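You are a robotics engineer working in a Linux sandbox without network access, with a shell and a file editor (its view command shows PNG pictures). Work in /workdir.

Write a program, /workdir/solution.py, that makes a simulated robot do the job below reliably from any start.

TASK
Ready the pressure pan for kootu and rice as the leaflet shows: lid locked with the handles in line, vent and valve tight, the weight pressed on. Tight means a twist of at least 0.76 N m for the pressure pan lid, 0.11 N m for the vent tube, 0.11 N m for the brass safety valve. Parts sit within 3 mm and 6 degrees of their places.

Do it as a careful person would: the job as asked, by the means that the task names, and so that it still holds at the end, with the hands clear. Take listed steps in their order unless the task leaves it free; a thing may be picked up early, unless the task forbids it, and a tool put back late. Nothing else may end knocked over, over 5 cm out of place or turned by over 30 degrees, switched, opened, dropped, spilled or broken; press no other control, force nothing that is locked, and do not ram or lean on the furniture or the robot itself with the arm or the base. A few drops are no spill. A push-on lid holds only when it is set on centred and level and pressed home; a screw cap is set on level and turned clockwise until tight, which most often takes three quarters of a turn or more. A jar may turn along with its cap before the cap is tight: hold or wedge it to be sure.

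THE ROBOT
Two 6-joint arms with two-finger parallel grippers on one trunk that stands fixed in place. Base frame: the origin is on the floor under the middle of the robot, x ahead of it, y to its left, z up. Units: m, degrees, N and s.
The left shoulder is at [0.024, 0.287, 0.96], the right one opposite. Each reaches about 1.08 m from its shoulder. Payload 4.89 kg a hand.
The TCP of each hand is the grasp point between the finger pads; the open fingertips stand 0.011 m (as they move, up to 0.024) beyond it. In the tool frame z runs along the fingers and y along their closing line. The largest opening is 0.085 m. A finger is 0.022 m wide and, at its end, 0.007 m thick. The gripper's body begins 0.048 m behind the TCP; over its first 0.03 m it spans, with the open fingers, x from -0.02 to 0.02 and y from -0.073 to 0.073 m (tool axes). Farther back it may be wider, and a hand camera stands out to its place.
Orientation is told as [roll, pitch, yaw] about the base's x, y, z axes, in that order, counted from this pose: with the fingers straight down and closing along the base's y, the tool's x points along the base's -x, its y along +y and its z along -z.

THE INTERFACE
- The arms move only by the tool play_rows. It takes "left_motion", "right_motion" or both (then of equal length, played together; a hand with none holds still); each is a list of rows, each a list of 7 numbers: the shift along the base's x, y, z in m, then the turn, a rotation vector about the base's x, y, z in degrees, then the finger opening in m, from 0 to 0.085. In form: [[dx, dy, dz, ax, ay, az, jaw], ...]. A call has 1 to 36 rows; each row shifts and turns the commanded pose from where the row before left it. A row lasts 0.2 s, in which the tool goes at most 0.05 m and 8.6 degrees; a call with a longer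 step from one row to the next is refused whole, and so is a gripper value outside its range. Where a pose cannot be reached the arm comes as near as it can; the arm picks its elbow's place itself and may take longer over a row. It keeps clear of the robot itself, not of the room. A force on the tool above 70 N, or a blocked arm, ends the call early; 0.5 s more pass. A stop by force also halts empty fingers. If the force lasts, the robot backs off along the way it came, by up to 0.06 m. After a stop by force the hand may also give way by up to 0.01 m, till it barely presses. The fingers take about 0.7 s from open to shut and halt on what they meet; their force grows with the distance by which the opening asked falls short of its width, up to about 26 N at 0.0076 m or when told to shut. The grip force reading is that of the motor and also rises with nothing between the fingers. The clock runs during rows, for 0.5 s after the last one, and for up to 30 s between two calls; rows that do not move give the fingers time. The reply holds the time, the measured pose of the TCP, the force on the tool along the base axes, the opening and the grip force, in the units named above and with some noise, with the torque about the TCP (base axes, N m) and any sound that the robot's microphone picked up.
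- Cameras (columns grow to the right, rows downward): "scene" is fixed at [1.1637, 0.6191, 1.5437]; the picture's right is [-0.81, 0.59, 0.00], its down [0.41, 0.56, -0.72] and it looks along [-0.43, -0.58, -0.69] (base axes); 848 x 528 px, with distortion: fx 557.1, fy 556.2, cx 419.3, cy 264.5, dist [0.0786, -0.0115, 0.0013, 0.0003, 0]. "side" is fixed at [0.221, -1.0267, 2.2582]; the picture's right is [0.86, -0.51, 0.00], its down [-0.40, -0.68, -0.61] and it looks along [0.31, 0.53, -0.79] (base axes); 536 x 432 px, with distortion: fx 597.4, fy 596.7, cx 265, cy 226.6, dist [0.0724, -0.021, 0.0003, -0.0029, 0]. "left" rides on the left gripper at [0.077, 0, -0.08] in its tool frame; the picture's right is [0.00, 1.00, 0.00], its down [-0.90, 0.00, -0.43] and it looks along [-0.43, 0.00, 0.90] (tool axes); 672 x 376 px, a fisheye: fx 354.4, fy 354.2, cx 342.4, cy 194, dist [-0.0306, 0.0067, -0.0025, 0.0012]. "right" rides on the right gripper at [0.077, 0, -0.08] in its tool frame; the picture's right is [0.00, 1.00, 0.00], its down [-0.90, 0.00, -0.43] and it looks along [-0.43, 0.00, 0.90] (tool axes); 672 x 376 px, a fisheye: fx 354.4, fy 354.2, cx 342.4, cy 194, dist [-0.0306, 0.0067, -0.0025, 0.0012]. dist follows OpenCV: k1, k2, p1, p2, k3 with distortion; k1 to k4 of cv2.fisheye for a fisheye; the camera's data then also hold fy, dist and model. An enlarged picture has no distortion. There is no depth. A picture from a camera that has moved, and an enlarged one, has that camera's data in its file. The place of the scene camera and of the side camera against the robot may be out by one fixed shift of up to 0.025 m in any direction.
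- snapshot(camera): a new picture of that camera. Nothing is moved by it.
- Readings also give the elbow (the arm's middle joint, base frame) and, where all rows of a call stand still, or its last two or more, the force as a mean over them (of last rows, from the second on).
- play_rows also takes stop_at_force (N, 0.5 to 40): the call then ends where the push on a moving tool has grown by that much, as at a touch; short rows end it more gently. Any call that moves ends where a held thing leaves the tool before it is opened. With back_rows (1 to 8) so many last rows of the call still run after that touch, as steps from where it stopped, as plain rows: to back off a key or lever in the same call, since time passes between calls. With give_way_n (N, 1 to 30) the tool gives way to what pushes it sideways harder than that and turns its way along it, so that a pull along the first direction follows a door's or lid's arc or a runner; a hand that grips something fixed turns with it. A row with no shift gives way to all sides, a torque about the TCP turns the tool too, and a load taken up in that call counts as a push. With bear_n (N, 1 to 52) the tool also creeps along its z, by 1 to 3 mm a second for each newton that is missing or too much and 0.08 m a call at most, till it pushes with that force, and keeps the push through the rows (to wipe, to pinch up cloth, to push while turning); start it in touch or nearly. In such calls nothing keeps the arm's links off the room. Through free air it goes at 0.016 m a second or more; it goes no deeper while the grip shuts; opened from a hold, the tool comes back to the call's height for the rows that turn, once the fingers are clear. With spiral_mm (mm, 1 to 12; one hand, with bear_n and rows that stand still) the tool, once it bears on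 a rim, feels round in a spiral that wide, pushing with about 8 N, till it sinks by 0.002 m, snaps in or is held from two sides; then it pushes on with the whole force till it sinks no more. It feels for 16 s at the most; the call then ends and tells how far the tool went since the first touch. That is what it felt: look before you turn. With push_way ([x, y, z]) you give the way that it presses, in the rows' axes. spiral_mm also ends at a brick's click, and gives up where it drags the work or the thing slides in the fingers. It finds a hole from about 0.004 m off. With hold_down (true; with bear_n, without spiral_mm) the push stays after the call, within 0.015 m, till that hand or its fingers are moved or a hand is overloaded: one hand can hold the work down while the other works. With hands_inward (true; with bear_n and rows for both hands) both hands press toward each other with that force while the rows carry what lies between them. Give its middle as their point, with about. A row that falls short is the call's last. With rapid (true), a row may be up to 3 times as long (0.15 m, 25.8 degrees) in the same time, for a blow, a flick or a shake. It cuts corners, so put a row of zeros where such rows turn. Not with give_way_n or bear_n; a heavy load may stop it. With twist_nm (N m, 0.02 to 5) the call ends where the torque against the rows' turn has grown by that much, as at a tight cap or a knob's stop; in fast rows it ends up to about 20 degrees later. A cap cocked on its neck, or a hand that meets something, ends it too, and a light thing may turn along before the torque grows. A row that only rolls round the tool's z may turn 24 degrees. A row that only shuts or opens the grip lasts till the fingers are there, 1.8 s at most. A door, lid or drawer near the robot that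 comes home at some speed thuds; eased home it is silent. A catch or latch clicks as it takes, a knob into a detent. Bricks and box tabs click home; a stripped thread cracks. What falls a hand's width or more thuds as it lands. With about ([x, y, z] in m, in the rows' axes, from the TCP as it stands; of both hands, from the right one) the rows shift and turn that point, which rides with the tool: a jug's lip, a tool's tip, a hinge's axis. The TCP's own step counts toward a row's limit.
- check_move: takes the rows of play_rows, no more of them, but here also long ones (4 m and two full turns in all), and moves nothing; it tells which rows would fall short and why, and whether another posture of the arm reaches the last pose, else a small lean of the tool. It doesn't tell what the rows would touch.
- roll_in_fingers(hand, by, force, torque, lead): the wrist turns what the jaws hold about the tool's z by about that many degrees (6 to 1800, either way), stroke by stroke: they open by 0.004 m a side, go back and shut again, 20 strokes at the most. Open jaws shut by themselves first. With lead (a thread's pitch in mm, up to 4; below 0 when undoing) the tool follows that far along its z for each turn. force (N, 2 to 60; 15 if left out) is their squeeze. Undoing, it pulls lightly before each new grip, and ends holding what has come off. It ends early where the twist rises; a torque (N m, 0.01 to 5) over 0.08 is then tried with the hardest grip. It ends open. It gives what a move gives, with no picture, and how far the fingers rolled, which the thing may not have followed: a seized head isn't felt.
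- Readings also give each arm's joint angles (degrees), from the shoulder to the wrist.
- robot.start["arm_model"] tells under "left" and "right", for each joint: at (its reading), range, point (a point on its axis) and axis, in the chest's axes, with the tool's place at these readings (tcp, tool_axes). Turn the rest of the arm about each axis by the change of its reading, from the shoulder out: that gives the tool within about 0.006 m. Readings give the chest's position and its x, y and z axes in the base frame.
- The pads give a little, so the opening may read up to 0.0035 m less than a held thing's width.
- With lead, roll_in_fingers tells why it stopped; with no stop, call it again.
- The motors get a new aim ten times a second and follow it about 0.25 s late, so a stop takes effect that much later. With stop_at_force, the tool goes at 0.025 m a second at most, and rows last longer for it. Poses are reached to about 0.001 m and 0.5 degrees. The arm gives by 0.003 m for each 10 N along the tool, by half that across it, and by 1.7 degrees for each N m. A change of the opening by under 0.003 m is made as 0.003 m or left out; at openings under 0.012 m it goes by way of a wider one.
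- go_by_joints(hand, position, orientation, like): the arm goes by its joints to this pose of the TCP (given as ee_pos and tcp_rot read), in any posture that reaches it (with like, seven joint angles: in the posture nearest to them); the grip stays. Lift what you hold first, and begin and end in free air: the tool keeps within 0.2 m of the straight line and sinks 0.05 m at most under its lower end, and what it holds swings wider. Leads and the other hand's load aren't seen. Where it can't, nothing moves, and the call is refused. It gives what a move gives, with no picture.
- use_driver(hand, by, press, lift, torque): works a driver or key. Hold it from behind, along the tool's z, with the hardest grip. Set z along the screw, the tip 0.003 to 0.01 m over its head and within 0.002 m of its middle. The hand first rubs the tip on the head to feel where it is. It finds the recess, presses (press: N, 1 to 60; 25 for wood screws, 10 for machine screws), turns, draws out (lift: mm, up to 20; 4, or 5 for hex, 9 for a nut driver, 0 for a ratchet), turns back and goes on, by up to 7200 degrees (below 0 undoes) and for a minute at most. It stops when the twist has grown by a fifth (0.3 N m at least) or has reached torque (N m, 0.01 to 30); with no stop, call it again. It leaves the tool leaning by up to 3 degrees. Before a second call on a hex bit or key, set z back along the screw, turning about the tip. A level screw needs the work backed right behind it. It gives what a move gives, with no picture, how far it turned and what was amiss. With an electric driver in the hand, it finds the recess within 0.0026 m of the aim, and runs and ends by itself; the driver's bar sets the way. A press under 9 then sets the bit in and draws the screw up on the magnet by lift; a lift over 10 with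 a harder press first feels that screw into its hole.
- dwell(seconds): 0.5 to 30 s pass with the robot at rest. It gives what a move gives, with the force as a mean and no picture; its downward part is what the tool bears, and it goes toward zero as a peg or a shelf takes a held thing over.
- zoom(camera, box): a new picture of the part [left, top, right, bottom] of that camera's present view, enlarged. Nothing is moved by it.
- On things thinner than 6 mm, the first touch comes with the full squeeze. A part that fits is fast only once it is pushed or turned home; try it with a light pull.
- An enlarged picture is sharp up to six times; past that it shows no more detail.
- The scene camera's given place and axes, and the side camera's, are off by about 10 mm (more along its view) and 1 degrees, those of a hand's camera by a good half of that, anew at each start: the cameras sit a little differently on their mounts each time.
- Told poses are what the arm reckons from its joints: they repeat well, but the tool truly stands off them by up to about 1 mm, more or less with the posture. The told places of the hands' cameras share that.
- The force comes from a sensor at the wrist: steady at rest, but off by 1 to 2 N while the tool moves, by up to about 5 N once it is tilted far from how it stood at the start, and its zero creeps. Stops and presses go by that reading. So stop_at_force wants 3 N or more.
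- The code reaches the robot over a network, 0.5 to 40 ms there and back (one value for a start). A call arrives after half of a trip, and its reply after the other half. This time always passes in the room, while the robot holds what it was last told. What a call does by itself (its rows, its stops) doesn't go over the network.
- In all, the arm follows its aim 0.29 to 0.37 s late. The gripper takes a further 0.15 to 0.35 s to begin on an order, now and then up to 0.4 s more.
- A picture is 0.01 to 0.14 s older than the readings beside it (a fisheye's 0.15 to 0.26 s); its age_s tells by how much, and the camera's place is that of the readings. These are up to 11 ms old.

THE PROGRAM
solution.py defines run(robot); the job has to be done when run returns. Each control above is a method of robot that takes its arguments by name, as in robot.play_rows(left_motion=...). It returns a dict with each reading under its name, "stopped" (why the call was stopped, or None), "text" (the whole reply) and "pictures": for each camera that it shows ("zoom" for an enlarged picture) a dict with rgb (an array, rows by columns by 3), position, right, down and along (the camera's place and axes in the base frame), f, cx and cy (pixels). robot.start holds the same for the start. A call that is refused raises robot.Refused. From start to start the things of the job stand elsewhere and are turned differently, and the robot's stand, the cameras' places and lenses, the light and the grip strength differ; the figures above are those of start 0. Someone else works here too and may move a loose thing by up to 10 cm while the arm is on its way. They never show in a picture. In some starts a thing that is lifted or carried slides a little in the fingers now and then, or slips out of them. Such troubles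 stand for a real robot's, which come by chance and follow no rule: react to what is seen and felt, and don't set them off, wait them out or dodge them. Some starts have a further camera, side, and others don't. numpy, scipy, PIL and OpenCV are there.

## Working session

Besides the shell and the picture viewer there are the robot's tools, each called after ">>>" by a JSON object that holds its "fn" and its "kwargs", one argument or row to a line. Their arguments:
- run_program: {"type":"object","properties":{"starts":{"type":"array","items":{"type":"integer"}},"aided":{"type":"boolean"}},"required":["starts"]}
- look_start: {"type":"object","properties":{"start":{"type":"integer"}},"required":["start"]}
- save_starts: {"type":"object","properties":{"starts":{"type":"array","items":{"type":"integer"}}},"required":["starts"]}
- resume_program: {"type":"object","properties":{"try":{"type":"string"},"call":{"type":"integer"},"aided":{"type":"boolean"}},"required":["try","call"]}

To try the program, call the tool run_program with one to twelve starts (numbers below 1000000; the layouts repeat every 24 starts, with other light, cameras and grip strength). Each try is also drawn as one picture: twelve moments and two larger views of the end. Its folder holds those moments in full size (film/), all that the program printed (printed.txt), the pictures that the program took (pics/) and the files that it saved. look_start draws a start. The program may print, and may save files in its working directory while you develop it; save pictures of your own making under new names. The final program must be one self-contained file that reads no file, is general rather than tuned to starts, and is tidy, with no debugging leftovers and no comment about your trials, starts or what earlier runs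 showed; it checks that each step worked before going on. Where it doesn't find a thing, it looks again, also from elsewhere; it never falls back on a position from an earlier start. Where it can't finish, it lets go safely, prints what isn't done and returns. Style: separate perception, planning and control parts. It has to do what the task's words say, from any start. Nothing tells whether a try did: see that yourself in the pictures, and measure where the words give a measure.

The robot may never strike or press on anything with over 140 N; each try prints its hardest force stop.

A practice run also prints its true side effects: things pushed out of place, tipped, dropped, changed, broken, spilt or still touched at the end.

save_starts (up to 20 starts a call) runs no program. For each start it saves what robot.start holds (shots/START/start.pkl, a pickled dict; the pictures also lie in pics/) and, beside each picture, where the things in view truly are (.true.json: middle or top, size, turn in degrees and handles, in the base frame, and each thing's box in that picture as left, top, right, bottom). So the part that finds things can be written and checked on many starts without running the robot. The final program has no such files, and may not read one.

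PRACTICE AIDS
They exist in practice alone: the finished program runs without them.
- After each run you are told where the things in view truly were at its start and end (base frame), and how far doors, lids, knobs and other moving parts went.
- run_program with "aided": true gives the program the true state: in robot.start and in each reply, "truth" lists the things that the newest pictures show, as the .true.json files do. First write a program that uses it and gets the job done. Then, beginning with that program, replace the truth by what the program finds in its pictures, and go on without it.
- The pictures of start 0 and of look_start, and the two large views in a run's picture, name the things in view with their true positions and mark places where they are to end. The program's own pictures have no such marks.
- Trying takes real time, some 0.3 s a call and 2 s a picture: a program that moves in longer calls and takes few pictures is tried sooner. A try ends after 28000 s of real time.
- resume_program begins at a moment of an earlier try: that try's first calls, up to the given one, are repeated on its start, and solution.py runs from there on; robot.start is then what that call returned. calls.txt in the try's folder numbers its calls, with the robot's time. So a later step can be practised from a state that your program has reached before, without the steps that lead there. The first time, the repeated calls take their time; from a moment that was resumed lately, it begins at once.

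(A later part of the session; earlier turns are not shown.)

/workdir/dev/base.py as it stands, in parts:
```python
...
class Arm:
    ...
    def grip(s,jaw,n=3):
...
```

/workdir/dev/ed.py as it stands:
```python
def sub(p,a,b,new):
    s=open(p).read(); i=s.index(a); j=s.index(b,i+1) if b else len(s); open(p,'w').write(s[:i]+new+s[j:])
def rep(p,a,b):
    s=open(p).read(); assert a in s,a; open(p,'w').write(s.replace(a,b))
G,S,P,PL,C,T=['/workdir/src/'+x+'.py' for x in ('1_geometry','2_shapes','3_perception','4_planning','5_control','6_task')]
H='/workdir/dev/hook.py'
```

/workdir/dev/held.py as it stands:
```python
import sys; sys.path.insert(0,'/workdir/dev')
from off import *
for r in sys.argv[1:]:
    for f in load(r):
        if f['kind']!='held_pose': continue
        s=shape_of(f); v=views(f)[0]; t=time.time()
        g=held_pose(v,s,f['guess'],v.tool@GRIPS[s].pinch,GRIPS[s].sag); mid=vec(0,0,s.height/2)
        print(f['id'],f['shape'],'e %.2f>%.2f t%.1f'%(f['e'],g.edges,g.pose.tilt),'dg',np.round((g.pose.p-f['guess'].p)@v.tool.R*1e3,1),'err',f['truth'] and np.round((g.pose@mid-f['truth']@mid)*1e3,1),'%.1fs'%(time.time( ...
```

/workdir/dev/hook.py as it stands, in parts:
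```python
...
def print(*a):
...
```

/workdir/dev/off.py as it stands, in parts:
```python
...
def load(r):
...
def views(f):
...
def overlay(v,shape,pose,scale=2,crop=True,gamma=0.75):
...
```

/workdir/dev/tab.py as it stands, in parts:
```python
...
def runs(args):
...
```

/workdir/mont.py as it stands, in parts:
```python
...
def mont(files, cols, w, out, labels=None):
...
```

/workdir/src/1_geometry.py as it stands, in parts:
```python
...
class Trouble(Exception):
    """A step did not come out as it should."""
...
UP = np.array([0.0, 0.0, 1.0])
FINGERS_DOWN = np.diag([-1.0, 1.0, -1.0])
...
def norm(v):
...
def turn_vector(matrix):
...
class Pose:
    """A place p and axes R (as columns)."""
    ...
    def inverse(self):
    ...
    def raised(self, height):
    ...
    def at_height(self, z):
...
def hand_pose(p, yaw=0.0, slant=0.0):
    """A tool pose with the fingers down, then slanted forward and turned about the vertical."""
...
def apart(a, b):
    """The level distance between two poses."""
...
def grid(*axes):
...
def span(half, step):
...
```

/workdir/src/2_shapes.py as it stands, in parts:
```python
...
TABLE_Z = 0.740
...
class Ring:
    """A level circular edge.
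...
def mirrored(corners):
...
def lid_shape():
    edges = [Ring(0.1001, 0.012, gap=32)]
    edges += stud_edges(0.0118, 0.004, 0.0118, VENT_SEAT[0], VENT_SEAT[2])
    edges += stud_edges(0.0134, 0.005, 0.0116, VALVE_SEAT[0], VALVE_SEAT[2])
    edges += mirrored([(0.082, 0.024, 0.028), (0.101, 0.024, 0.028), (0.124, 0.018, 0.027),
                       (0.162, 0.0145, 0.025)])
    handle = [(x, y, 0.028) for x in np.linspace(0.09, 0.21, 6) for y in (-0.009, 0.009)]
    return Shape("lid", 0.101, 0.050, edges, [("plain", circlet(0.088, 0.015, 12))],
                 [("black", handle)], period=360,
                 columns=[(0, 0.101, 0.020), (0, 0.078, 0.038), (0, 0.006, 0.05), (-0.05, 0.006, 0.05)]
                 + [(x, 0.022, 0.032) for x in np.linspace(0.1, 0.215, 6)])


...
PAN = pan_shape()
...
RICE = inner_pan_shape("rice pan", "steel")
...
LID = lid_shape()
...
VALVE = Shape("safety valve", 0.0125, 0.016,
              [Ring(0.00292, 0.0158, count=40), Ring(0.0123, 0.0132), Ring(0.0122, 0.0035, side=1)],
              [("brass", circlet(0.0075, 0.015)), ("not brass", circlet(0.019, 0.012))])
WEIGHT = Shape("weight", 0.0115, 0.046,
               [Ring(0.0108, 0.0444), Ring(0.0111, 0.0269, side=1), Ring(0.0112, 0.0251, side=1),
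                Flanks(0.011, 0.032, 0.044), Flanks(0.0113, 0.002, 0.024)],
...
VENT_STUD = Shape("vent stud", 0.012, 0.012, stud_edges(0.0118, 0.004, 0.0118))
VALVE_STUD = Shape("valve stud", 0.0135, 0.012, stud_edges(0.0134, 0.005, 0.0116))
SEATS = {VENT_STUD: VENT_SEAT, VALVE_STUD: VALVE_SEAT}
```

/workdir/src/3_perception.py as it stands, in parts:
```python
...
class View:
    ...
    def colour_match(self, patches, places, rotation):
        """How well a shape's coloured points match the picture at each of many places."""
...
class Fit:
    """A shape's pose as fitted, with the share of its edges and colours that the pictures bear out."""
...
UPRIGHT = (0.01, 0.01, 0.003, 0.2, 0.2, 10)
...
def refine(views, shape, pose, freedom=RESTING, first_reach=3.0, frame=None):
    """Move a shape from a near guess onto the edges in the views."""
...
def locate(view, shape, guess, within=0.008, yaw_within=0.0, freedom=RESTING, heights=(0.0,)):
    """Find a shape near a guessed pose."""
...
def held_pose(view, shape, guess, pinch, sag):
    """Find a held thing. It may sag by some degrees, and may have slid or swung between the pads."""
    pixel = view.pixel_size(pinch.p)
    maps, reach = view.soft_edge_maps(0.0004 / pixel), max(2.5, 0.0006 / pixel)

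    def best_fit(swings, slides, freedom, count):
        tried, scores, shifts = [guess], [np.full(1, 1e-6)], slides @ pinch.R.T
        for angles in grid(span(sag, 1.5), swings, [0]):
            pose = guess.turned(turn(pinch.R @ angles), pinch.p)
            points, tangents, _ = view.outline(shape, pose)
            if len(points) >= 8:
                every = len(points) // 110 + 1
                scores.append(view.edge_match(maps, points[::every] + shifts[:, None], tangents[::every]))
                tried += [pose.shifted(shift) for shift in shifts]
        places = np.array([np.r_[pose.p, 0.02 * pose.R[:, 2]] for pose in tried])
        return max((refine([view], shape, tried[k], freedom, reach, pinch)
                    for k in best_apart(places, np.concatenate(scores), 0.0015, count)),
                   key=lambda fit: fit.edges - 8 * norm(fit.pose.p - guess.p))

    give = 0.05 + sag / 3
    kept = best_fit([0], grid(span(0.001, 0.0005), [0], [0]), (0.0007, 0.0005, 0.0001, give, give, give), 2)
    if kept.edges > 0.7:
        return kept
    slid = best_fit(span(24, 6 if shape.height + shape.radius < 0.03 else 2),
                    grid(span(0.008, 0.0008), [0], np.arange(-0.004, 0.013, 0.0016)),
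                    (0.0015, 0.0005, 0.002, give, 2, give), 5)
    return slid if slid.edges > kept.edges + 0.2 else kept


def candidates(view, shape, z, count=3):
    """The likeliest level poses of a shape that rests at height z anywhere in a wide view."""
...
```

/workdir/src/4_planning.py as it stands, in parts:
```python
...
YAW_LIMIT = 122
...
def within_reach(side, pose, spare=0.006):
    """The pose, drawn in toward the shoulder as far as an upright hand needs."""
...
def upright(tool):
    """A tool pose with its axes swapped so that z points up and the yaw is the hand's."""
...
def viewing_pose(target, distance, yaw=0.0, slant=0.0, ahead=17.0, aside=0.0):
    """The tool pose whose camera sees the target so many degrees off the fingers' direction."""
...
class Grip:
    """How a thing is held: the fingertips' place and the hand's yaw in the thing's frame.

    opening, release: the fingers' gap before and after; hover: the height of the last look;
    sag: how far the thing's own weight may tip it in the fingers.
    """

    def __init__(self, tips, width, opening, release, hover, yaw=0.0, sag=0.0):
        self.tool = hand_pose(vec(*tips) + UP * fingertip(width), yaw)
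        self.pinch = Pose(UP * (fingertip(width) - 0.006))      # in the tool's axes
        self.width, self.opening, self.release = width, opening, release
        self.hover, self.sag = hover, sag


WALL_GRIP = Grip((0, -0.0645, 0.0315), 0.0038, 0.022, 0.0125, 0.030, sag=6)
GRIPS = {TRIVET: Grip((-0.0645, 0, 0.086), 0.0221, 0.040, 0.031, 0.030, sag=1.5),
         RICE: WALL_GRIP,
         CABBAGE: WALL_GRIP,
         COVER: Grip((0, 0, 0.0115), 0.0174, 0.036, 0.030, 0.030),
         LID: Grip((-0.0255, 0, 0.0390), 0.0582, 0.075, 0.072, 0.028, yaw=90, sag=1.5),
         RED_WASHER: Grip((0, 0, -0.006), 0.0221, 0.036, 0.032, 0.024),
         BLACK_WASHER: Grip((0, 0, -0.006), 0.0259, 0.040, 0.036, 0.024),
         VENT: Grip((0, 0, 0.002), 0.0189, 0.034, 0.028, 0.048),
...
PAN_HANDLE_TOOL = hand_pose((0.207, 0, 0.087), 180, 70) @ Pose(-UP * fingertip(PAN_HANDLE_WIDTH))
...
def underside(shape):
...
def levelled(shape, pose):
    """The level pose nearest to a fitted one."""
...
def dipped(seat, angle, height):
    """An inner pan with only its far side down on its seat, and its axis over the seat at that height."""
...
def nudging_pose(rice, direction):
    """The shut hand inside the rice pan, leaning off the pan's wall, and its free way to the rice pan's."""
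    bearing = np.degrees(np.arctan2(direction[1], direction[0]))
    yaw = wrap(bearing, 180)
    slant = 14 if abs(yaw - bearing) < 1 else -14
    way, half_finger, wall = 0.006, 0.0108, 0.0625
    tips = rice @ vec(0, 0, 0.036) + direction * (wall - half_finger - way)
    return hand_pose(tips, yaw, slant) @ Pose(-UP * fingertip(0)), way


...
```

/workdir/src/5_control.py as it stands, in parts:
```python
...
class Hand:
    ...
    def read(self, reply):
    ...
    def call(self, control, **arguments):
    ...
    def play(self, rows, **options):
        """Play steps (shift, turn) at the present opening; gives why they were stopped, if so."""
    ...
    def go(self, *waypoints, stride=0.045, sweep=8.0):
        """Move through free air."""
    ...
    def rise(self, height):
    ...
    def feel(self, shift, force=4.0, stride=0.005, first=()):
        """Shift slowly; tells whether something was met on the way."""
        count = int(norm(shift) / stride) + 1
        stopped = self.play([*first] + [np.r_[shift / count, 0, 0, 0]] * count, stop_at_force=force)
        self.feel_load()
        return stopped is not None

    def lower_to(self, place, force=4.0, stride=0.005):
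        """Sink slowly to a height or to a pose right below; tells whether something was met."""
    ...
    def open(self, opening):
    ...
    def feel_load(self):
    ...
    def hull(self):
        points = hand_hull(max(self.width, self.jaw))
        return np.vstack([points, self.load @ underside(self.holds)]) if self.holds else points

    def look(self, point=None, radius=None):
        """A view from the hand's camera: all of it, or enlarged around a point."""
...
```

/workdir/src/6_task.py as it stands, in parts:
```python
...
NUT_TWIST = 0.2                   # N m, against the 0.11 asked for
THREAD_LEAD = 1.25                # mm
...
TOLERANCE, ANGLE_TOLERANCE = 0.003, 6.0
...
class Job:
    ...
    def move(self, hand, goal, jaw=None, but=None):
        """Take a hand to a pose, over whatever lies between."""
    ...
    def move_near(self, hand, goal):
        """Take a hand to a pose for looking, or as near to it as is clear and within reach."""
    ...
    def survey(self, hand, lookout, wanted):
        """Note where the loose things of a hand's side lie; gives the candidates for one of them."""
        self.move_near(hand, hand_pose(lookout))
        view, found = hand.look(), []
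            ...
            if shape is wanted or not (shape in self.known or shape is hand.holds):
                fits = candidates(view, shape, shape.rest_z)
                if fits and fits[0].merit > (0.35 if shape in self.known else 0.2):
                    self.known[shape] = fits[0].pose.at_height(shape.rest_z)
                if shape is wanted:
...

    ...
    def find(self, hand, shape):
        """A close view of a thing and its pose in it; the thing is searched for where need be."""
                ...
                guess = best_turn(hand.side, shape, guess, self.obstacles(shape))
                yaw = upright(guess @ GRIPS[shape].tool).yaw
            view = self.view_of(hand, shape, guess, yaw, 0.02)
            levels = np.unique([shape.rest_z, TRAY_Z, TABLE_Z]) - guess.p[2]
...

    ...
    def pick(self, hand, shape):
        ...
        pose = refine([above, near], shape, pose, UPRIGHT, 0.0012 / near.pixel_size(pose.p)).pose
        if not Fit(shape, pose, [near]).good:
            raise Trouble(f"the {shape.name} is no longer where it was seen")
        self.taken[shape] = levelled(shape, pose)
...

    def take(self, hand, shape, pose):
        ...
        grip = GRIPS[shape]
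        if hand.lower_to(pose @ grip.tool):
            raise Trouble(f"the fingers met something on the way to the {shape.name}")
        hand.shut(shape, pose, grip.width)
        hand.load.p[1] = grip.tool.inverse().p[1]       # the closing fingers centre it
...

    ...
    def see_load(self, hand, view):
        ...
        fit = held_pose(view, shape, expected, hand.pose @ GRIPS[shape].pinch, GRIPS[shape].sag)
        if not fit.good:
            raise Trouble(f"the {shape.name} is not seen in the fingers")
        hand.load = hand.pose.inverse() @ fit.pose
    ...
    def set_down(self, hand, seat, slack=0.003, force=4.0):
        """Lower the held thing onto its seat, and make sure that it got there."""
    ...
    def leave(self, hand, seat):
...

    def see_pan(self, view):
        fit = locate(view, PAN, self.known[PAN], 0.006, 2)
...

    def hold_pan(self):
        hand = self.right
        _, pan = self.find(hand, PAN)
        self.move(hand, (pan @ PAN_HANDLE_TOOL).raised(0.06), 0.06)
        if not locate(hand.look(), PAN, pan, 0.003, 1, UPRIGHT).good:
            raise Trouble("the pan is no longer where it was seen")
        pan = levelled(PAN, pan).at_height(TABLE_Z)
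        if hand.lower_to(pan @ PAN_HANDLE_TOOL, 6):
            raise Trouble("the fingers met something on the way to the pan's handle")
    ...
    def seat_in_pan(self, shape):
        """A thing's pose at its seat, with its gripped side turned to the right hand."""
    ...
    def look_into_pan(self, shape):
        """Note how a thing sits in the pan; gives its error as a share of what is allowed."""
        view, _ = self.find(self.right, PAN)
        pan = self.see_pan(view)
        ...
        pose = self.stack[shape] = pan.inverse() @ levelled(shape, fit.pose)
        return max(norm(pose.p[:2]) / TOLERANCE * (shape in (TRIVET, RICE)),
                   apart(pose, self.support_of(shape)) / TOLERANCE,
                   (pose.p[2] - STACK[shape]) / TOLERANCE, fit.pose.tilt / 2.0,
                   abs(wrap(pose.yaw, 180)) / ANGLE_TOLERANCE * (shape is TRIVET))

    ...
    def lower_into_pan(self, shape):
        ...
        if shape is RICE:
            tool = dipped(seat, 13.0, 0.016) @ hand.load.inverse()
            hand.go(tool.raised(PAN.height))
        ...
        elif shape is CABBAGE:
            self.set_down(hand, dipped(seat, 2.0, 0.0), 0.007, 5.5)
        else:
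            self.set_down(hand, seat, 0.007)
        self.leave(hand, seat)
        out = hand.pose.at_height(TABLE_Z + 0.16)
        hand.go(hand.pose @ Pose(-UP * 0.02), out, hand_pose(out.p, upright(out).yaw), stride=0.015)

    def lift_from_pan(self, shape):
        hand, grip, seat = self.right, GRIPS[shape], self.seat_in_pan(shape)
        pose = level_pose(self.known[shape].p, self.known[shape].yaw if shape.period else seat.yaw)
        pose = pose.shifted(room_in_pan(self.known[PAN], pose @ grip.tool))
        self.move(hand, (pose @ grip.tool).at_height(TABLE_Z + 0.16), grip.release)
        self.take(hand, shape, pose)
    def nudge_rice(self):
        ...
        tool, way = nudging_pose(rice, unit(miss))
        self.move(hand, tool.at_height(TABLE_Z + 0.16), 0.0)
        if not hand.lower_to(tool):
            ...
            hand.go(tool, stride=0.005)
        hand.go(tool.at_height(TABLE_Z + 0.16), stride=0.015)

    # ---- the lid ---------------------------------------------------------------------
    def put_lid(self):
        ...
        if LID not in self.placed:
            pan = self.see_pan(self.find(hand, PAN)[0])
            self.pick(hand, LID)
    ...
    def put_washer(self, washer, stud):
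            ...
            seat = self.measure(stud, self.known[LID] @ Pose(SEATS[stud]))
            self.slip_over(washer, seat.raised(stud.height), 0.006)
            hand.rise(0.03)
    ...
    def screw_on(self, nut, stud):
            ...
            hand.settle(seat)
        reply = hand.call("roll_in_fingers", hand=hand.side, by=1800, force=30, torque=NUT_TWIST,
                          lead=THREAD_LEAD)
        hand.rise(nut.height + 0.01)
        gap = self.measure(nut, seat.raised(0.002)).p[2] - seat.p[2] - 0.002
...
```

```bash
cd /workdir && cat > tmp/e.py <<'E'
exec(open('/workdir/dev/ed.py').read())
# shapes
rep(S,'edges = [Ring(0.1001, 0.012, gap=32)]','edges = [Ring(0.0996, 0.0123, gap=32)]')
sub(S,'    edges += mirrored([(0.082','    handle = [(x, y, 0.028)','''    edges += mirrored([(0.082, 0.0246, 0.030), (0.099, 0.0241, 0.0298), (0.118, 0.0199, 0.029),
                       (0.136, 0.0172, 0.0283), (0.162, 0.0145, 0.026)])
''')
rep(S,'Ring(0.0122, 0.0035, side=1)]','Ring(0.0122, 0.004, side=1)]')
rep(S,'Ring(0.0111, 0.0269, side=1), Ring(0.0112, 0.0251, side=1)','Ring(0.0109, 0.0271, side=1), Ring(0.0109, 0.025, side=1)')
rep(S,'''SEATS = {VENT_STUD''','''HANDLE_END = [("black", grid([0.232], span(0.008, 0.008), [0.096, 0.100, 0.104])),
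              ("not black", grid([0.232], [-0.026, 0.026], [0.096, 0.100, 0.104]))]
SEATS = {VENT_STUD''')
# planning
rep(PL,'''    sag: how far the thing's own weight may tip it in the fingers.
    """

    def __init__(self, tips, width, opening, release, hover, yaw=0.0, sag=0.0):''','''    sag: how far the thing's own weight may tip it in the fingers;
    droop: how much lower it may come to hang if it slides.
    """

    def __init__(self, tips, width, opening, release, hover, yaw=0.0, sag=0.0, droop=0.006):''')
rep(PL,'self.hover, self.sag = hover, sag','self.hover, self.sag, self.droop = hover, sag, droop')
rep(PL,'Grip((0, -0.0645, 0.0315), 0.0038, 0.022, 0.0125, 0.030, sag=6)','Grip((0, -0.0645, 0.031), 0.0038, 0.022, 0.0125, 0.030, sag=6, droop=0.036)')
rep(PL,'0.040, 0.031, 0.030, sag=1.5)','0.040, 0.031, 0.030, sag=1.5, droop=0.02)')
rep(PL,'0.028, yaw=90, sag=1.5)','0.028, yaw=90, sag=1.5, droop=0.012)')
rep(PL,'RED_WASHER: Grip((0, 0, -0.006)','RED_WASHER: Grip((0, 0, -0.007)')
rep(PL,'BLACK_WASHER: Grip((0, 0, -0.006)','BLACK_WASHER: Grip((0, 0, -0.007)')
rep(PL,'0.006, 0.0108, 0.0625','0.006, 0.0108, 0.0638')
# control
rep(C,'''        stopped = self.play([*first] + [np.r_[shift / count, 0, 0, 0]] * count, stop_at_force=force)
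        self.feel_load()
''','''        rows = [*first] + [np.r_[shift / count, 0, 0, 0]] * count
        goal = self.pose.p + sum(rows)[:3]
        stopped = self.play(rows, stop_at_force=force)
        self.feel_load()
        if not stopped and norm(self.pose.p - goal) > 0.005:
            raise Trouble(f"the {self.side} hand did not get there (out of reach)")
''')
rep(C,'''        return np.vstack([points, self.load @ underside(self.holds)]) if self.holds else points
''','''        if self.holds not in GRIPS:
            return points
        return np.vstack([points, self.load @ underside(self.holds) + UP * GRIPS[self.holds].droop])
''')
# task
rep(T,'''                fits = candidates(view, shape, shape.rest_z)
''','''                fits = [fit for fit in candidates(view, shape, shape.rest_z)
                        if shape is PAN or apart(fit.pose, self.known.get(PAN, Pose(UP))) > PAN.radius]
''')
rep(T,'yaw = upright(guess @ GRIPS[shape].tool).yaw\n','yaw = np.clip(upright(guess @ GRIPS[shape].tool).yaw, -YAW_LIMIT, YAW_LIMIT)\n')
rep(T,'''        if not Fit(shape, pose, [near]).good:
''','''        if not refine([near], shape, pose, UPRIGHT, 2.0).good:
''')
rep(T,'''        if hand.lower_to(pose @ grip.tool):
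            raise Trouble(f"the fingers met something on the way to the {shape.name}")
        hand.shut''','''        tool = pose @ grip.tool
        if hand.lower_to(tool):
            if hand.pose.p[2] > tool.p[2] + 0.003:
                raise Trouble(f"the fingers met something on the way to the {shape.name}")
            hand.rise(0.002)
        hand.shut''')
rep(T,'''        if not locate(hand.look(), PAN, pan, 0.003, 1, UPRIGHT).good:
''','''        if hand.look().colour_match(HANDLE_END, pan.p[None], pan.R)[0] < 0.5:
''')
sub(T,'    def see_pan(self','    def hold_pan','''    def find_pan(self, hand):
        self.known[PAN] = levelled(PAN, self.find(hand, PAN)[1]).at_height(TABLE_Z)
        return self.known[PAN]

    def see_pan(self, view):
        """The pan's pose as a view shows it; it must still stand where it was found."""
        fit = locate(view, PAN, self.known[PAN], 0.006, 2)
        if not fit.good or apart(fit.pose, self.known[PAN]) > 0.004:
            raise Trouble("the pan is no longer where it was seen")
        return levelled(PAN, fit.pose)

''')
rep(T,'''        hand = self.right
        _, pan = self.find(hand, PAN)
        self.move(hand, (pan @ PAN_HANDLE_TOOL)''','''        hand, pan = self.right, self.find_pan(self.right)
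        self.move(hand, (pan @ PAN_HANDLE_TOOL)''')
rep(T,'''        pan = levelled(PAN, pan).at_height(TABLE_Z)
        if hand.lower_to(pan @''','''        if hand.lower_to(pan @''')
rep(T,'''        hand = self.right
        _, pan = self.find(hand, PAN)
        self.move_near''','''        hand, pan = self.right, self.find_pan(self.right)
        self.move_near''')
rep(T,'''            _, pan = self.find(hand, PAN)
''','''            pan = self.find_pan(hand)
''')
sub(T,'''        view, _ = self.find(self.right, PAN)''','''        return max(norm(pose.p[:2])''','''        hand, pan = self.right, self.find_pan(self.right)
        mouth = pan @ PAN.pivot
        self.move_near(hand, viewing_pose(mouth, 0.25, -110, -18, 18))
        view = hand.look(mouth, PAN.radius + 0.008)
        fit = locate(view, shape, self.seat_in_pan(shape), 0.012, 8, UPRIGHT, (0.0, 0.004))
        if not fit.sure:
            self.placed.discard(shape)
            raise Trouble(f"the {shape.name} is not seen in the pan")
        pose = self.stack[shape] = self.see_pan(view).inverse() @ levelled(shape, fit.pose)
        self.known[shape] = pan @ pose
''')
rep(T,''' / TOLERANCE, fit.pose.tilt / 2.0,
''',''' / TOLERANCE * (shape is not RICE),
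''')
rep(T,'dipped(seat, 13.0, 0.016)','dipped(seat, 13.0, 0.023)')
rep(T,'''            self.set_down(hand, dipped(seat, 2.0, 0.0), 0.007, 5.5)
''','''            sag = Pose(UP, FINGERS_DOWN @ hand.load.R).tilt
            self.set_down(hand, dipped(seat, max(2.0, sag), 0.008), 0.007, 5.5)
''')
rep(T,'''        if not fit.good:
            raise Trouble(f"the {shape.name} is not seen in the fingers")''','''        if not fit.good or hand.width > hand.held_width + 0.0011:
            raise Trouble(f"the {shape.name} does not sit well in the fingers")''')
rep(T,'''        self.leave(hand, seat)
        out = hand.pose.at_height(TABLE_Z + 0.16)
        hand.go(hand.pose @ Pose(-UP * 0.02), out, hand_pose(out.p, upright(out).yaw), stride=0.015)
''','''        self.leave(hand, seat)
        self.back_out_of_pan()

    def back_out_of_pan(self):
        hand = self.right
        out = hand.pose.at_height(TABLE_Z + 0.15)
        hand.go(hand.pose @ Pose(-UP * 0.02), out, stride=0.015)
        hand.go(within_reach(hand.side, hand_pose(out.p + UP * 0.01, upright(out).yaw)))
''')
rep(T,'''        self.move(hand, tool.at_height(TABLE_Z + 0.16), 0.0)''','''        self.move(hand, tool.at_height(TABLE_Z + 0.15), 0.0)''')
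rep(T,'''        hand.go(tool.at_height(TABLE_Z + 0.16), stride=0.015)
''','''        self.back_out_of_pan()
''')
rep(T,'pan = self.see_pan(self.find(hand, PAN)[0])','pan = self.find_pan(hand)')
sub(T,'''        reply = hand.call("roll_in_fingers", hand=hand.side, by=1800''','''        hand.rise(nut.height''','''        for _ in range(3):
            reply = hand.call("roll_in_fingers", hand=hand.side, by=1800, force=30, torque=NUT_TWIST,
                              lead=THREAD_LEAD)
            if reply["stopped"]:
                break
''')
rep(T,'seat.raised(stud.height), 0.006)','seat.raised(stud.height), 0.005)')
E
python3 tmp/e.py && S=LID,VALVE,WEIGHT python3 dev/refit.py 16.0 16.3 16.12 | cut -c1-90; python3 dev/held.py 16.0 16.3 16.12 16.23 | grep -e LID -e VALVE -e WEIGHT; grep -h roll_in runs/016*/log.txt | head -3; grep -h "screw_on" runs/016*/log.txt | grep rolled | sed -E 's/.*(\{.fingers|\{.stopped)/\1/' | cut -c1-220
```

```text
16.0#92 find LID e 0.53>0.64 c0.92 t0.0 [-0.2 -0.4 -0.1]
16.0#93 pick LID e 0.57>0.63 c0.95 t0.3 [-0.3 -0.4  0. ]
16.0#95 see_lid LID e 0.61>0.62 c0.89 t0.1 [0.1 0.5 0.4]
16.0#96 see_lid LID e 0.57>0.60 c0.91 t0.1 [-0.2  0.7  0.7]
16.0#97 see_lid LID e 0.56>0.55 c0.91 t0.3 [-0.1 -0.8  0.8]
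16.0#121 find VALVE e 0.76>0.76 c0.84 t0.0 [ 0.4 -0.6  0.1]
16.0#122 pick VALVE e 0.51>0.60 c0.84 t0.0 [ 0.3 -0.5  1.7]
16.0#123 find VALVE e 0.74>0.74 c0.82 t0.0 [ 0.6 -0.2  0.2]
16.0#124 pick VALVE e 0.57>0.60 c0.82 t0.1 [ 0.4 -0.2  1.3]
16.0#125 find VALVE e 0.78>0.78 c0.82 t0.0 [ 0.7 -0.3  0.2]
16.0#126 pick VALVE e 0.63>0.65 c0.93 t0.1 [ 0.5 -0.3  0.9]
16.0#128 measure VALVE e 0.85>0.83 c0.82 t0.0 [-0.5  0.4  1.9]
16.0#129 <genexpr> VALVE e 0.78>0.84 c0.82 t0.1 [-0.5  0.5  1.5]
16.0#130 <genexpr> VALVE e 0.81>0.84 c0.82 t0.1 [-0.5  0.4  1.5]
16.0#131 <genexpr> VALVE e 0.24>0.23 c0.82 t0.0 [-1.1  0.3  7.5]
16.0#132 find WEIGHT e 0.86>0.97 c0.95 t0.1 [ 0.1 -0.2  0.3]
16.0#133 pick WEIGHT e 0.66>0.81 c0.95 t0.1 [ 0.2 -0.2  1.1]
16.3#85 find LID e 0.65>0.75 c0.93 t0.1 [ 1.   0.3 -0.1]
16.3#86 pick LID e 0.61>0.63 c0.93 t0.2 [0.9 0.1 0. ]
16.3#88 see_lid LID e 0.68>0.67 c0.91 t0.4 [1.3 0.6 0.6]
16.3#89 see_lid LID e 0.69>0.70 c0.91 t0.1 [1.1 0.9 0.6]
16.3#90 see_lid LID e 0.68>0.68 c0.91 t0.4 [0.8 0.9 0.4]
16.3#114 find VALVE e 0.82>0.82 c0.88 t0.0 [0.7 0.7 0.1]
16.3#115 pick VALVE e 0.73>0.74 c0.93 t0.0 [0.7 0.7 1.3]
16.3#117 measure VALVE e 0.85>0.88 c0.82 t0.0 [0.5 0.9 2.2]
16.3#118 <genexpr> VALVE e 0.60>0.62 c0.83 t0.1 [0.5 0.9 2.2]
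16.3#119 <genexpr> VALVE e 0.61>0.61 c0.83 t0.0 [0.4 0.9 2.5]
16.3#120 <genexpr> VALVE e 0.24>0.24 c0.82 t0.0 [0.1 0.9 6.4]
16.3#121 find WEIGHT e 0.63>0.63 c0.95 t0.0 [0.2 1.1 0.4]
16.3#122 pick WEIGHT e 0.60>0.66 c0.95 t0.2 [0.4 1.  1.6]
16.12#78 find LID e 0.09>0.07 c0.25 t0.1 [   0.4 -447.7   -4. ]
16.12#83 find LID e 0.08>0.09 c0.25 t0.1 [   6.  -446.4    0. ]
16.12#88 find LID e 0.10>0.09 c0.25 t0.1 [   1.8 -446.3   -4. ]
16.12#93 find LID e 0.09>0.09 c0.25 t0.1 [   6.1 -446.     0. ]
16.12#96 find LID e 0.08>0.08 c0.86 t0.0 [ -44.4 -376.    -0. ]
16.12#97 find LID e 0.11>0.11 c0.32 t0.0 [ -14.  -342.9   -4. ]
16.12#100 find LID e 0.07>0.07 c0.45 t0.1 [  13.7 -448.9    0. ]
16.12#101 find LID e 0.06>0.05 c0.04 t0.0 [  27.2 -516.2   -4. ]
16.12#104 find LID e 0.62>0.64 c0.91 t0.1 [-0.5  0.7  0.2]
16.12#105 pick LID e 0.58>0.62 c0.95 t0.3 [ 0.   0.9 -0.1]
16.12#107 see_lid LID e 0.65>0.64 c0.91 t0.3 [0.7 1.5 0.6]
16.12#108 see_lid LID e 0.63>0.65 c0.91 t0.1 [0.1 1.6 0.8]
16.12#109 see_lid LID e 0.65>0.66 c0.91 t0.1 [ 0.4  0.9 -0.2]
16.12#133 find VALVE e 0.82>0.82 c0.86 t0.0 [0.1 0.9 0.2]
16.12#134 pick VALVE e 0.77>0.82 c0.88 t0.0 [0.  0.9 0.9]
16.12#136 measure VALVE e 0.77>0.77 c0.63 t0.0 [-0.1  1.   1.7]
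16.12#137 <genexpr> VALVE e 0.56>0.60 c0.71 t0.0 [-0.1  1.1  0.6]
16.12#138 <genexpr> VALVE e 0.58>0.62 c0.71 t0.0 [-0.1  1.   0.8]
16.12#139 <genexpr> VALVE e 0.44>0.41 c0.69 t0.0 [-0.2  0.8  3.5]
16.12#140 measure VALVE e 0.82>0.82 c0.64 t0.0 [0.6 1.  2.1]
16.12#141 <genexpr> VALVE e 0.71>0.77 c0.71 t0.1 [0.7 1.  1.6]
16.12#142 <genexpr> VALVE e 0.76>0.77 c0.71 t0.1 [0.7 1.  1.6]
16.12#143 <genexpr> VALVE e 0.34>0.33 c0.75 t0.0 [0.4 0.6 6. ]
16.12#144 find WEIGHT e 0.70>0.84 c0.95 t0.1 [0.2 1.  0.2]
16.12#145 pick WEIGHT e 0.70>0.81 c0.95 t0.0 [0.2 0.9 0.4]
16.0#94 LID e 0.47>0.39 t0.3 dg [-0.1  0.2  0. ] err [-0.3 -1.1 -0. ] 1.1s
16.0#127 VALVE e 0.56>0.72 t0.1 dg [0.2 0.1 0. ] err [0.2 0.1 1.7] 0.2s
16.0#134 WEIGHT e 0.75>0.65 t0.0 dg [0.  0.2 0. ] err [-0.3  0.7  0.9] 0.4s
16.3#87 LID e 0.40>0.39 t0.5 dg [ 1.3 -0.1 -0.2] err [ 0.2 -0.5 -0.4] 0.9s
16.3#116 VALVE e 0.58>0.71 t0.1 dg [-0.5  0.2 -0. ] err [-0.2  0.4  1. ] 0.2s
16.3#123 WEIGHT e 0.58>0.73 t0.1 dg [-1.1 -0.2 -0. ] err [0.5 0.7 1.6] 0.2s
16.12#106 LID e 0.50>0.41 t0.5 dg [ 0.8 -0.1 -0.2] err [-0.6  0.3 -0.1] 1.0s
16.12#135 VALVE e 0.83>0.71 t0.0 dg [0.1 0.3 0. ] err [-0.4  0.2  1.4] 0.2s
16.12#146 WEIGHT e 0.65>0.66 t0.4 dg [-0.5  0.1 -0. ] err [0.8 1.6 0.7] 0.3s
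16.23#74 LID e 0.61>0.69 t0.6 dg [-0.8 -0.1 -0. ] err [-0.1 -0.5  0.2] 0.8s
16.23#103 VALVE e 0.82>0.80 t0.9 dg [-0.7 -0.1  3.1] err [-0.2 -0.2  0.7] 0.2s
16.23#110 WEIGHT e 0.80>0.67 t0.4 dg [ 0.2 -0.   0. ] err [ 0.4 -0.3  0.5] 0.3s
{'stopped': 'the twist at the wrist rose to the torque asked for', 'fingers rolled': '1073.0', 'strokes': '8'} => RED_WASHER[777. -25. 883.] y-83 t0 VENT[777. -25. 885.] y-33 t0
{'stopped': 'the twist at the wrist rose to the torque asked for', 'fingers rolled': '1073.0', 'strokes': '8'} => RICE[776. -25. 752.] y-93 t0 LID[776.5 -25.  845. ] y-180 t0 VALVE[827. -24. 884.] y4 t0
{'stopped': 'the twist at the wrist rose to the torque asked for', 'fingers rolled': '1061.0', 'strokes': '8'} => VENT[794.  86. 885.] y-37 t0
{'fingers rolled': '940.0', 'strokes': '6'} => BLACK_WASHER[843.  83. 882.] y-36 t0 VALVE[844.  83. 885.] y43 t0
{'fingers rolled': '-240.0', 'strokes': '2'} => VALVE[844.  83. 886.] y-78 t0
{'stopped': 'the twist at the wrist rose to the torque asked for', 'fingers rolled': '376.0', 'strokes': '4'} => CABBAGE[793.  85. 791.] y-91 t0 BLACK_WASHER[843.  83. 882.] y-38 t0 VALVE[843.  83. 884.] y-107 t0
{'stopped': 'the twist at the wrist rose to the torque asked for', 'fingers rolled': '1063.0', 'strokes': '8'} => TRIVET[815.  52. 745.] y-2 t0 CABBAGE[815.  52. 791.] y-77 t0 RED_WASHER[814.  53. 883.] y-55 t0 LID[814.5
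{'stopped': 'the twist at the wrist rose to the torque asked for', 'fingers rolled': '1088.0', 'strokes': '8'} => RED_WASHER[814.  52. 883.] y-55 t0 BLACK_WASHER[864.  52. 882.] y-17 t0 VALVE[865.  52. 884.] y-83 t0
{'stopped': 'the twist at the wrist rose to the torque asked for', 'fingers rolled': '1072.0', 'strokes': '8'} => CABBAGE[799.  24. 791.] y-93 t0 COVER[799.  24. 830.] y-90 t0 RED_WASHER[799.  25. 883.] y-77 t0 VENT[799.
{'stopped': 'the twist at the wrist rose to the torque asked for', 'fingers rolled': '1063.0', 'strokes': '8'} => PAN[798.6  24.8 740. ] y179 t0 TRIVET[798.  23. 745.] y178 t0 CABBAGE[798.  24. 791.] y-93 t0 COVER[798.  
```

```bash
cd /workdir && cat > tmp/v.py <<'E'
import sys; sys.path.insert(0,'/workdir/dev')
from tab import *
ims=[]
for r in runs(['16','15']):
  for f in load(r):
    if f['shape']=='LID' and f['kind']=='held_pose':
        v=views(f)[0]; pinch=v.tool@GRIPS[LID].pinch
        g=max((refine([v],LID,f['guess'].raised(z),(.0015,.001,.001,.7,1,.7),4,pinch) for z in (-.001,0,.001)),key=lambda g:g.edges)
        print(f['id'],'%.2f'%g.edges,np.round((g.pose.p-f['guess'].p)@v.tool.R*1e3,1),np.round(turn_vector(g.pose.R@f['guess'].R.T)@v.tool.R,1),np.round((g.pose.p-f['truth'].p)*1e3,1))
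        ims.append(overlay(v,LID,g.pose,crop=False))
mont(ims[:2],1,1340,'/workdir/tmp/a.png',['']*2)
E
python3 tmp/v.py
```

```text
16.0#94 0.52 [ 0.9  0.3 -1.1] [ 0.1  0.2 -0.3] [-0.8 -0.3  1. ]
16.1#102 0.65 [-0.3 -0.4 -0.2] [-0.1 -0.7  0.3] [-1.2 -0.1  0.3]
16.12#106 0.60 [ 1.  -0.  -1.2] [ 0.3 -0.   0.9] [-0.8  0.6  1. ]
16.23#74 0.69 [-0.8 -0.1 -0. ] [ 0.1 -0.6  0.4] [-0.  -0.8  0.2]
16.3#87 0.55 [ 1.1  0.3 -1.7] [-0.1  0.8  0.5] [ 0.4 -0.3  1.1]
15.4#67 0.65 [ 0.5  0.1 -1. ] [-0.  -0.6  0.1] [ 0.  -0.7  0.6]
```

View /workdir/tmp/a.png

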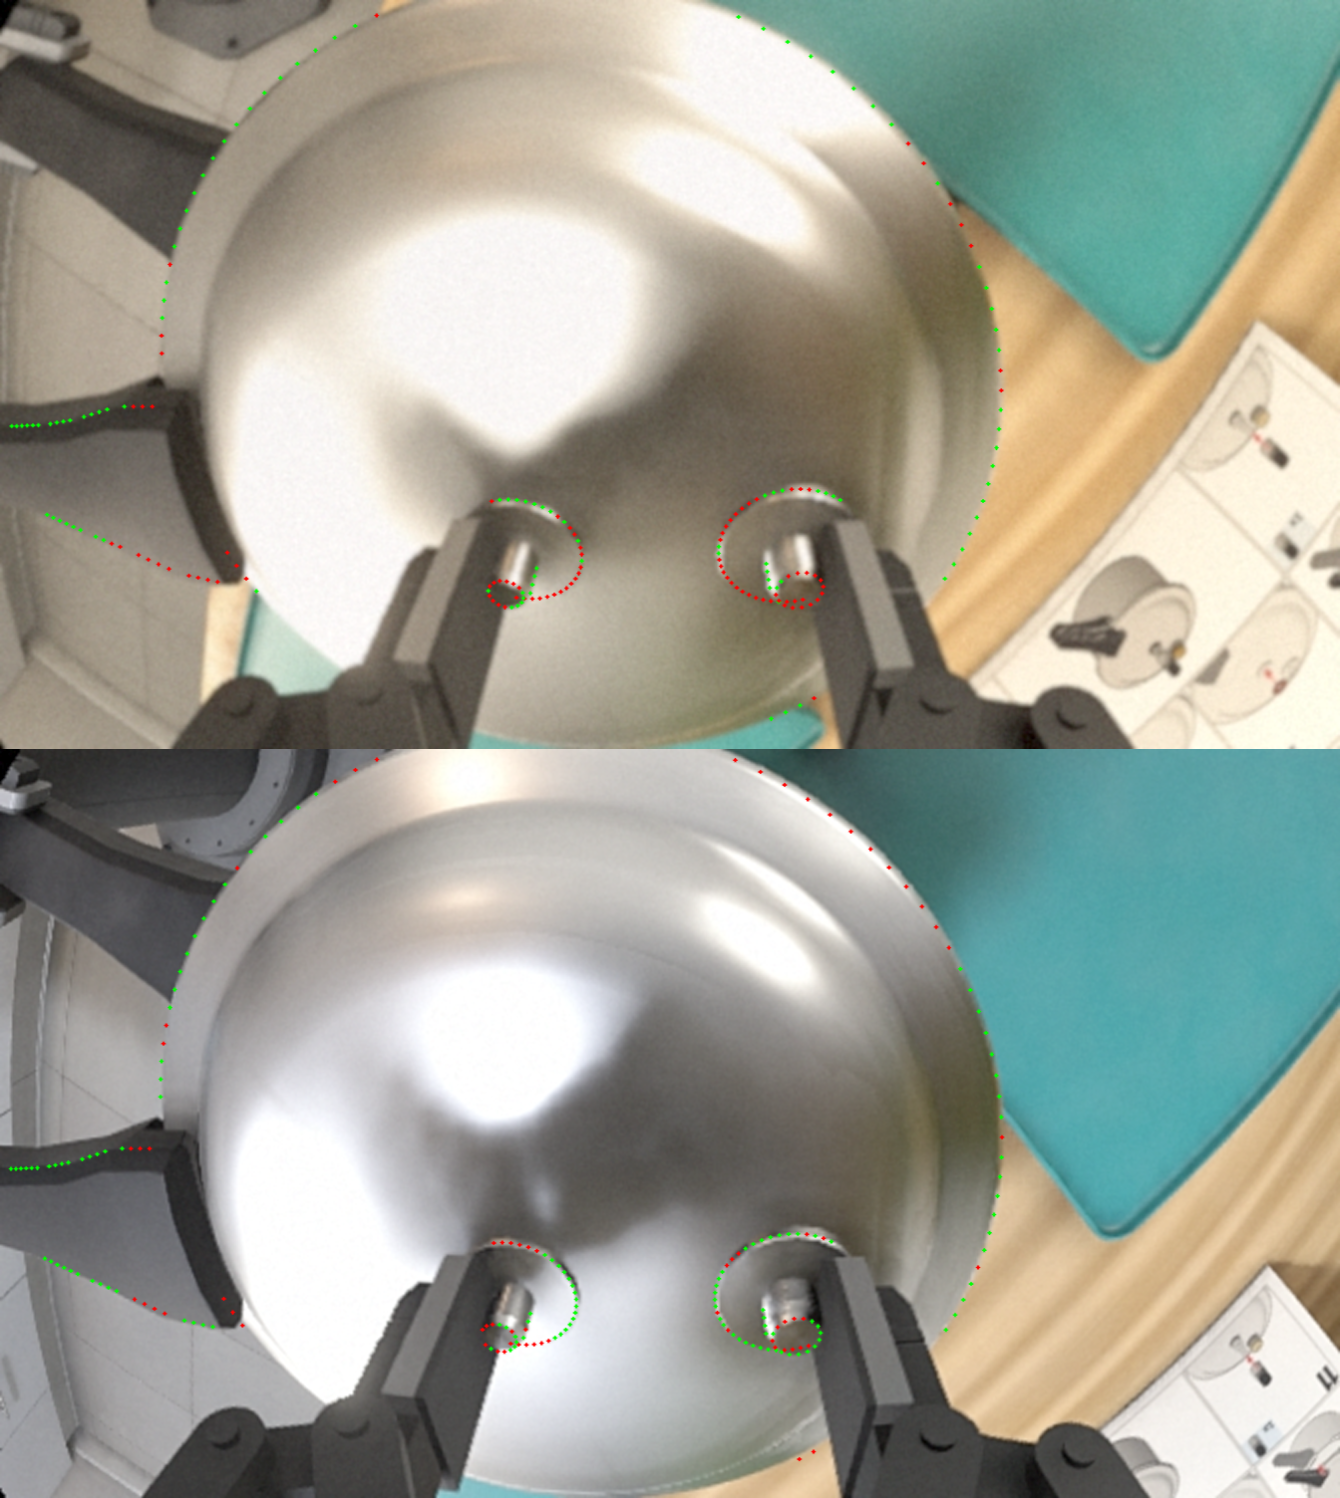

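```bash
cd /workdir && cat > tmp/e.py <<'E'
exec(open('/workdir/dev/ed.py').read())
sub(P,'    give = 0.05 + sag / 3','    if kept.edges > 0.7','''    give, play = 0.05 + sag / 3, 0.001 if shape.radius > 0.03 else 0.0001
    kept = best_fit([0], grid(span(0.001, 0.0005), [0], span(play, 0.001)),
                    (0.0007, 0.0005, play, give, give, give), 3)
''')
E
python3 tmp/e.py; python3 dev/held.py 16.0 16.3 16.12 16.1 | grep -v -e WASHER -e VENT -e VALVE -e WEIGHT; ./build.py
```

```text
16.0#32 TRIVET e 0.64>0.65 t0.4 dg [0.2 0.2 0.1] err [-0.1  0.   0. ] 1.3s
16.0#39 RICE e 0.76>0.77 t2.6 dg [-2.  -1.7  2.1] err [0.3 0.3 1. ] 0.1s
16.0#46 CABBAGE e 0.86>0.80 t2.3 dg [ 0.6 -1.6  3.7] err [-1.   0.7 -1. ] 0.2s
16.0#64 COVER e 0.79>0.81 t0.1 dg [ 0.8  0.3 -0.3] err [-0.1  0.9  0.4] 0.2s
16.0#94 LID e 0.47>0.53 t0.4 dg [ 0.9  0.3 -1.3] err [-0.7 -0.2  1.3] 1.3s
16.3#33 TRIVET e 0.55>0.55 t4.7 dg [8.  0.2 4.4] err [-0.8 -0.4  0.6] 1.3s
16.3#40 RICE e 0.70>0.73 t1.8 dg [-0.6 -1.6  1.6] err [ 0.2 -0.1  0.2] 0.2s
16.3#50 CABBAGE e 0.71>0.89 t1.1 dg [-0.2 -1.3  2.4] err [-0.   0.1 -0.3] 0.2s
16.3#57 COVER e 0.59>0.75 t0.3 dg [0.2 0.4 0.9] err [0.8 0.6 1.2] 0.1s
16.3#87 LID e 0.40>0.53 t0.2 dg [ 1.7  0.2 -1.4] err [0.  0.  0.8] 1.4s
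16.12#26 TRIVET e 0.65>0.65 t0.3 dg [ 0.9  0.6 -0.2] err [-1.5  0.3 -0.2] 1.1s
16.12#33 RICE e 0.67>0.68 t1.4 dg [ 0.3 -1.1  2.6] err [-0.2  1.1 -1.6] 2.3s
16.12#43 CABBAGE e 0.64>0.67 t0.6 dg [ 0.3 -0.7  2.1] err [-0.4  0.7 -1.1] 2.5s
16.12#50 COVER e 0.77>0.78 t0.2 dg [ 0.2 -0.1 -0.4] err [-0.3  0.7 -0.9] 0.1s
16.12#106 LID e 0.50>0.54 t0.1 dg [ 1.1  0.  -1.1] err [-0.8  0.8  0.9] 1.3s
16.1#26 TRIVET e 0.64>0.64 t0.4 dg [ 0.7 -0.9 -0.6] err [-0.5 -0.   1.3] 1.3s
16.1#33 RICE e 0.82>0.75 t4.1 dg [-1.1 -2.9  3.5] err [1.1 0.  0.6] 0.1s
16.1#40 CABBAGE e 0.29>0.29 t3.5 dg [ 0.  -2.1  5.1] err [-0.2  6.  13.6] 2.6s
16.1#47 CABBAGE e 0.30>0.31 t0.9 dg [1.1 0.4 0. ] err [-1.7  6.7 16.2] 2.5s
16.1#54 CABBAGE e 0.72>0.74 t2.9 dg [-0.8 -2.5  4.5] err [0.8 0.9 0.1] 0.1s
16.1#72 COVER e 0.69>0.75 t0.3 dg [ 0.8 -0.  -0.6] err [1.  0.8 1. ] 0.1s
16.1#102 LID e 0.57>0.66 t0.4 dg [ 0.5 -0.5 -0.6] err [-1.7  0.7  0.7] 1.2s
```

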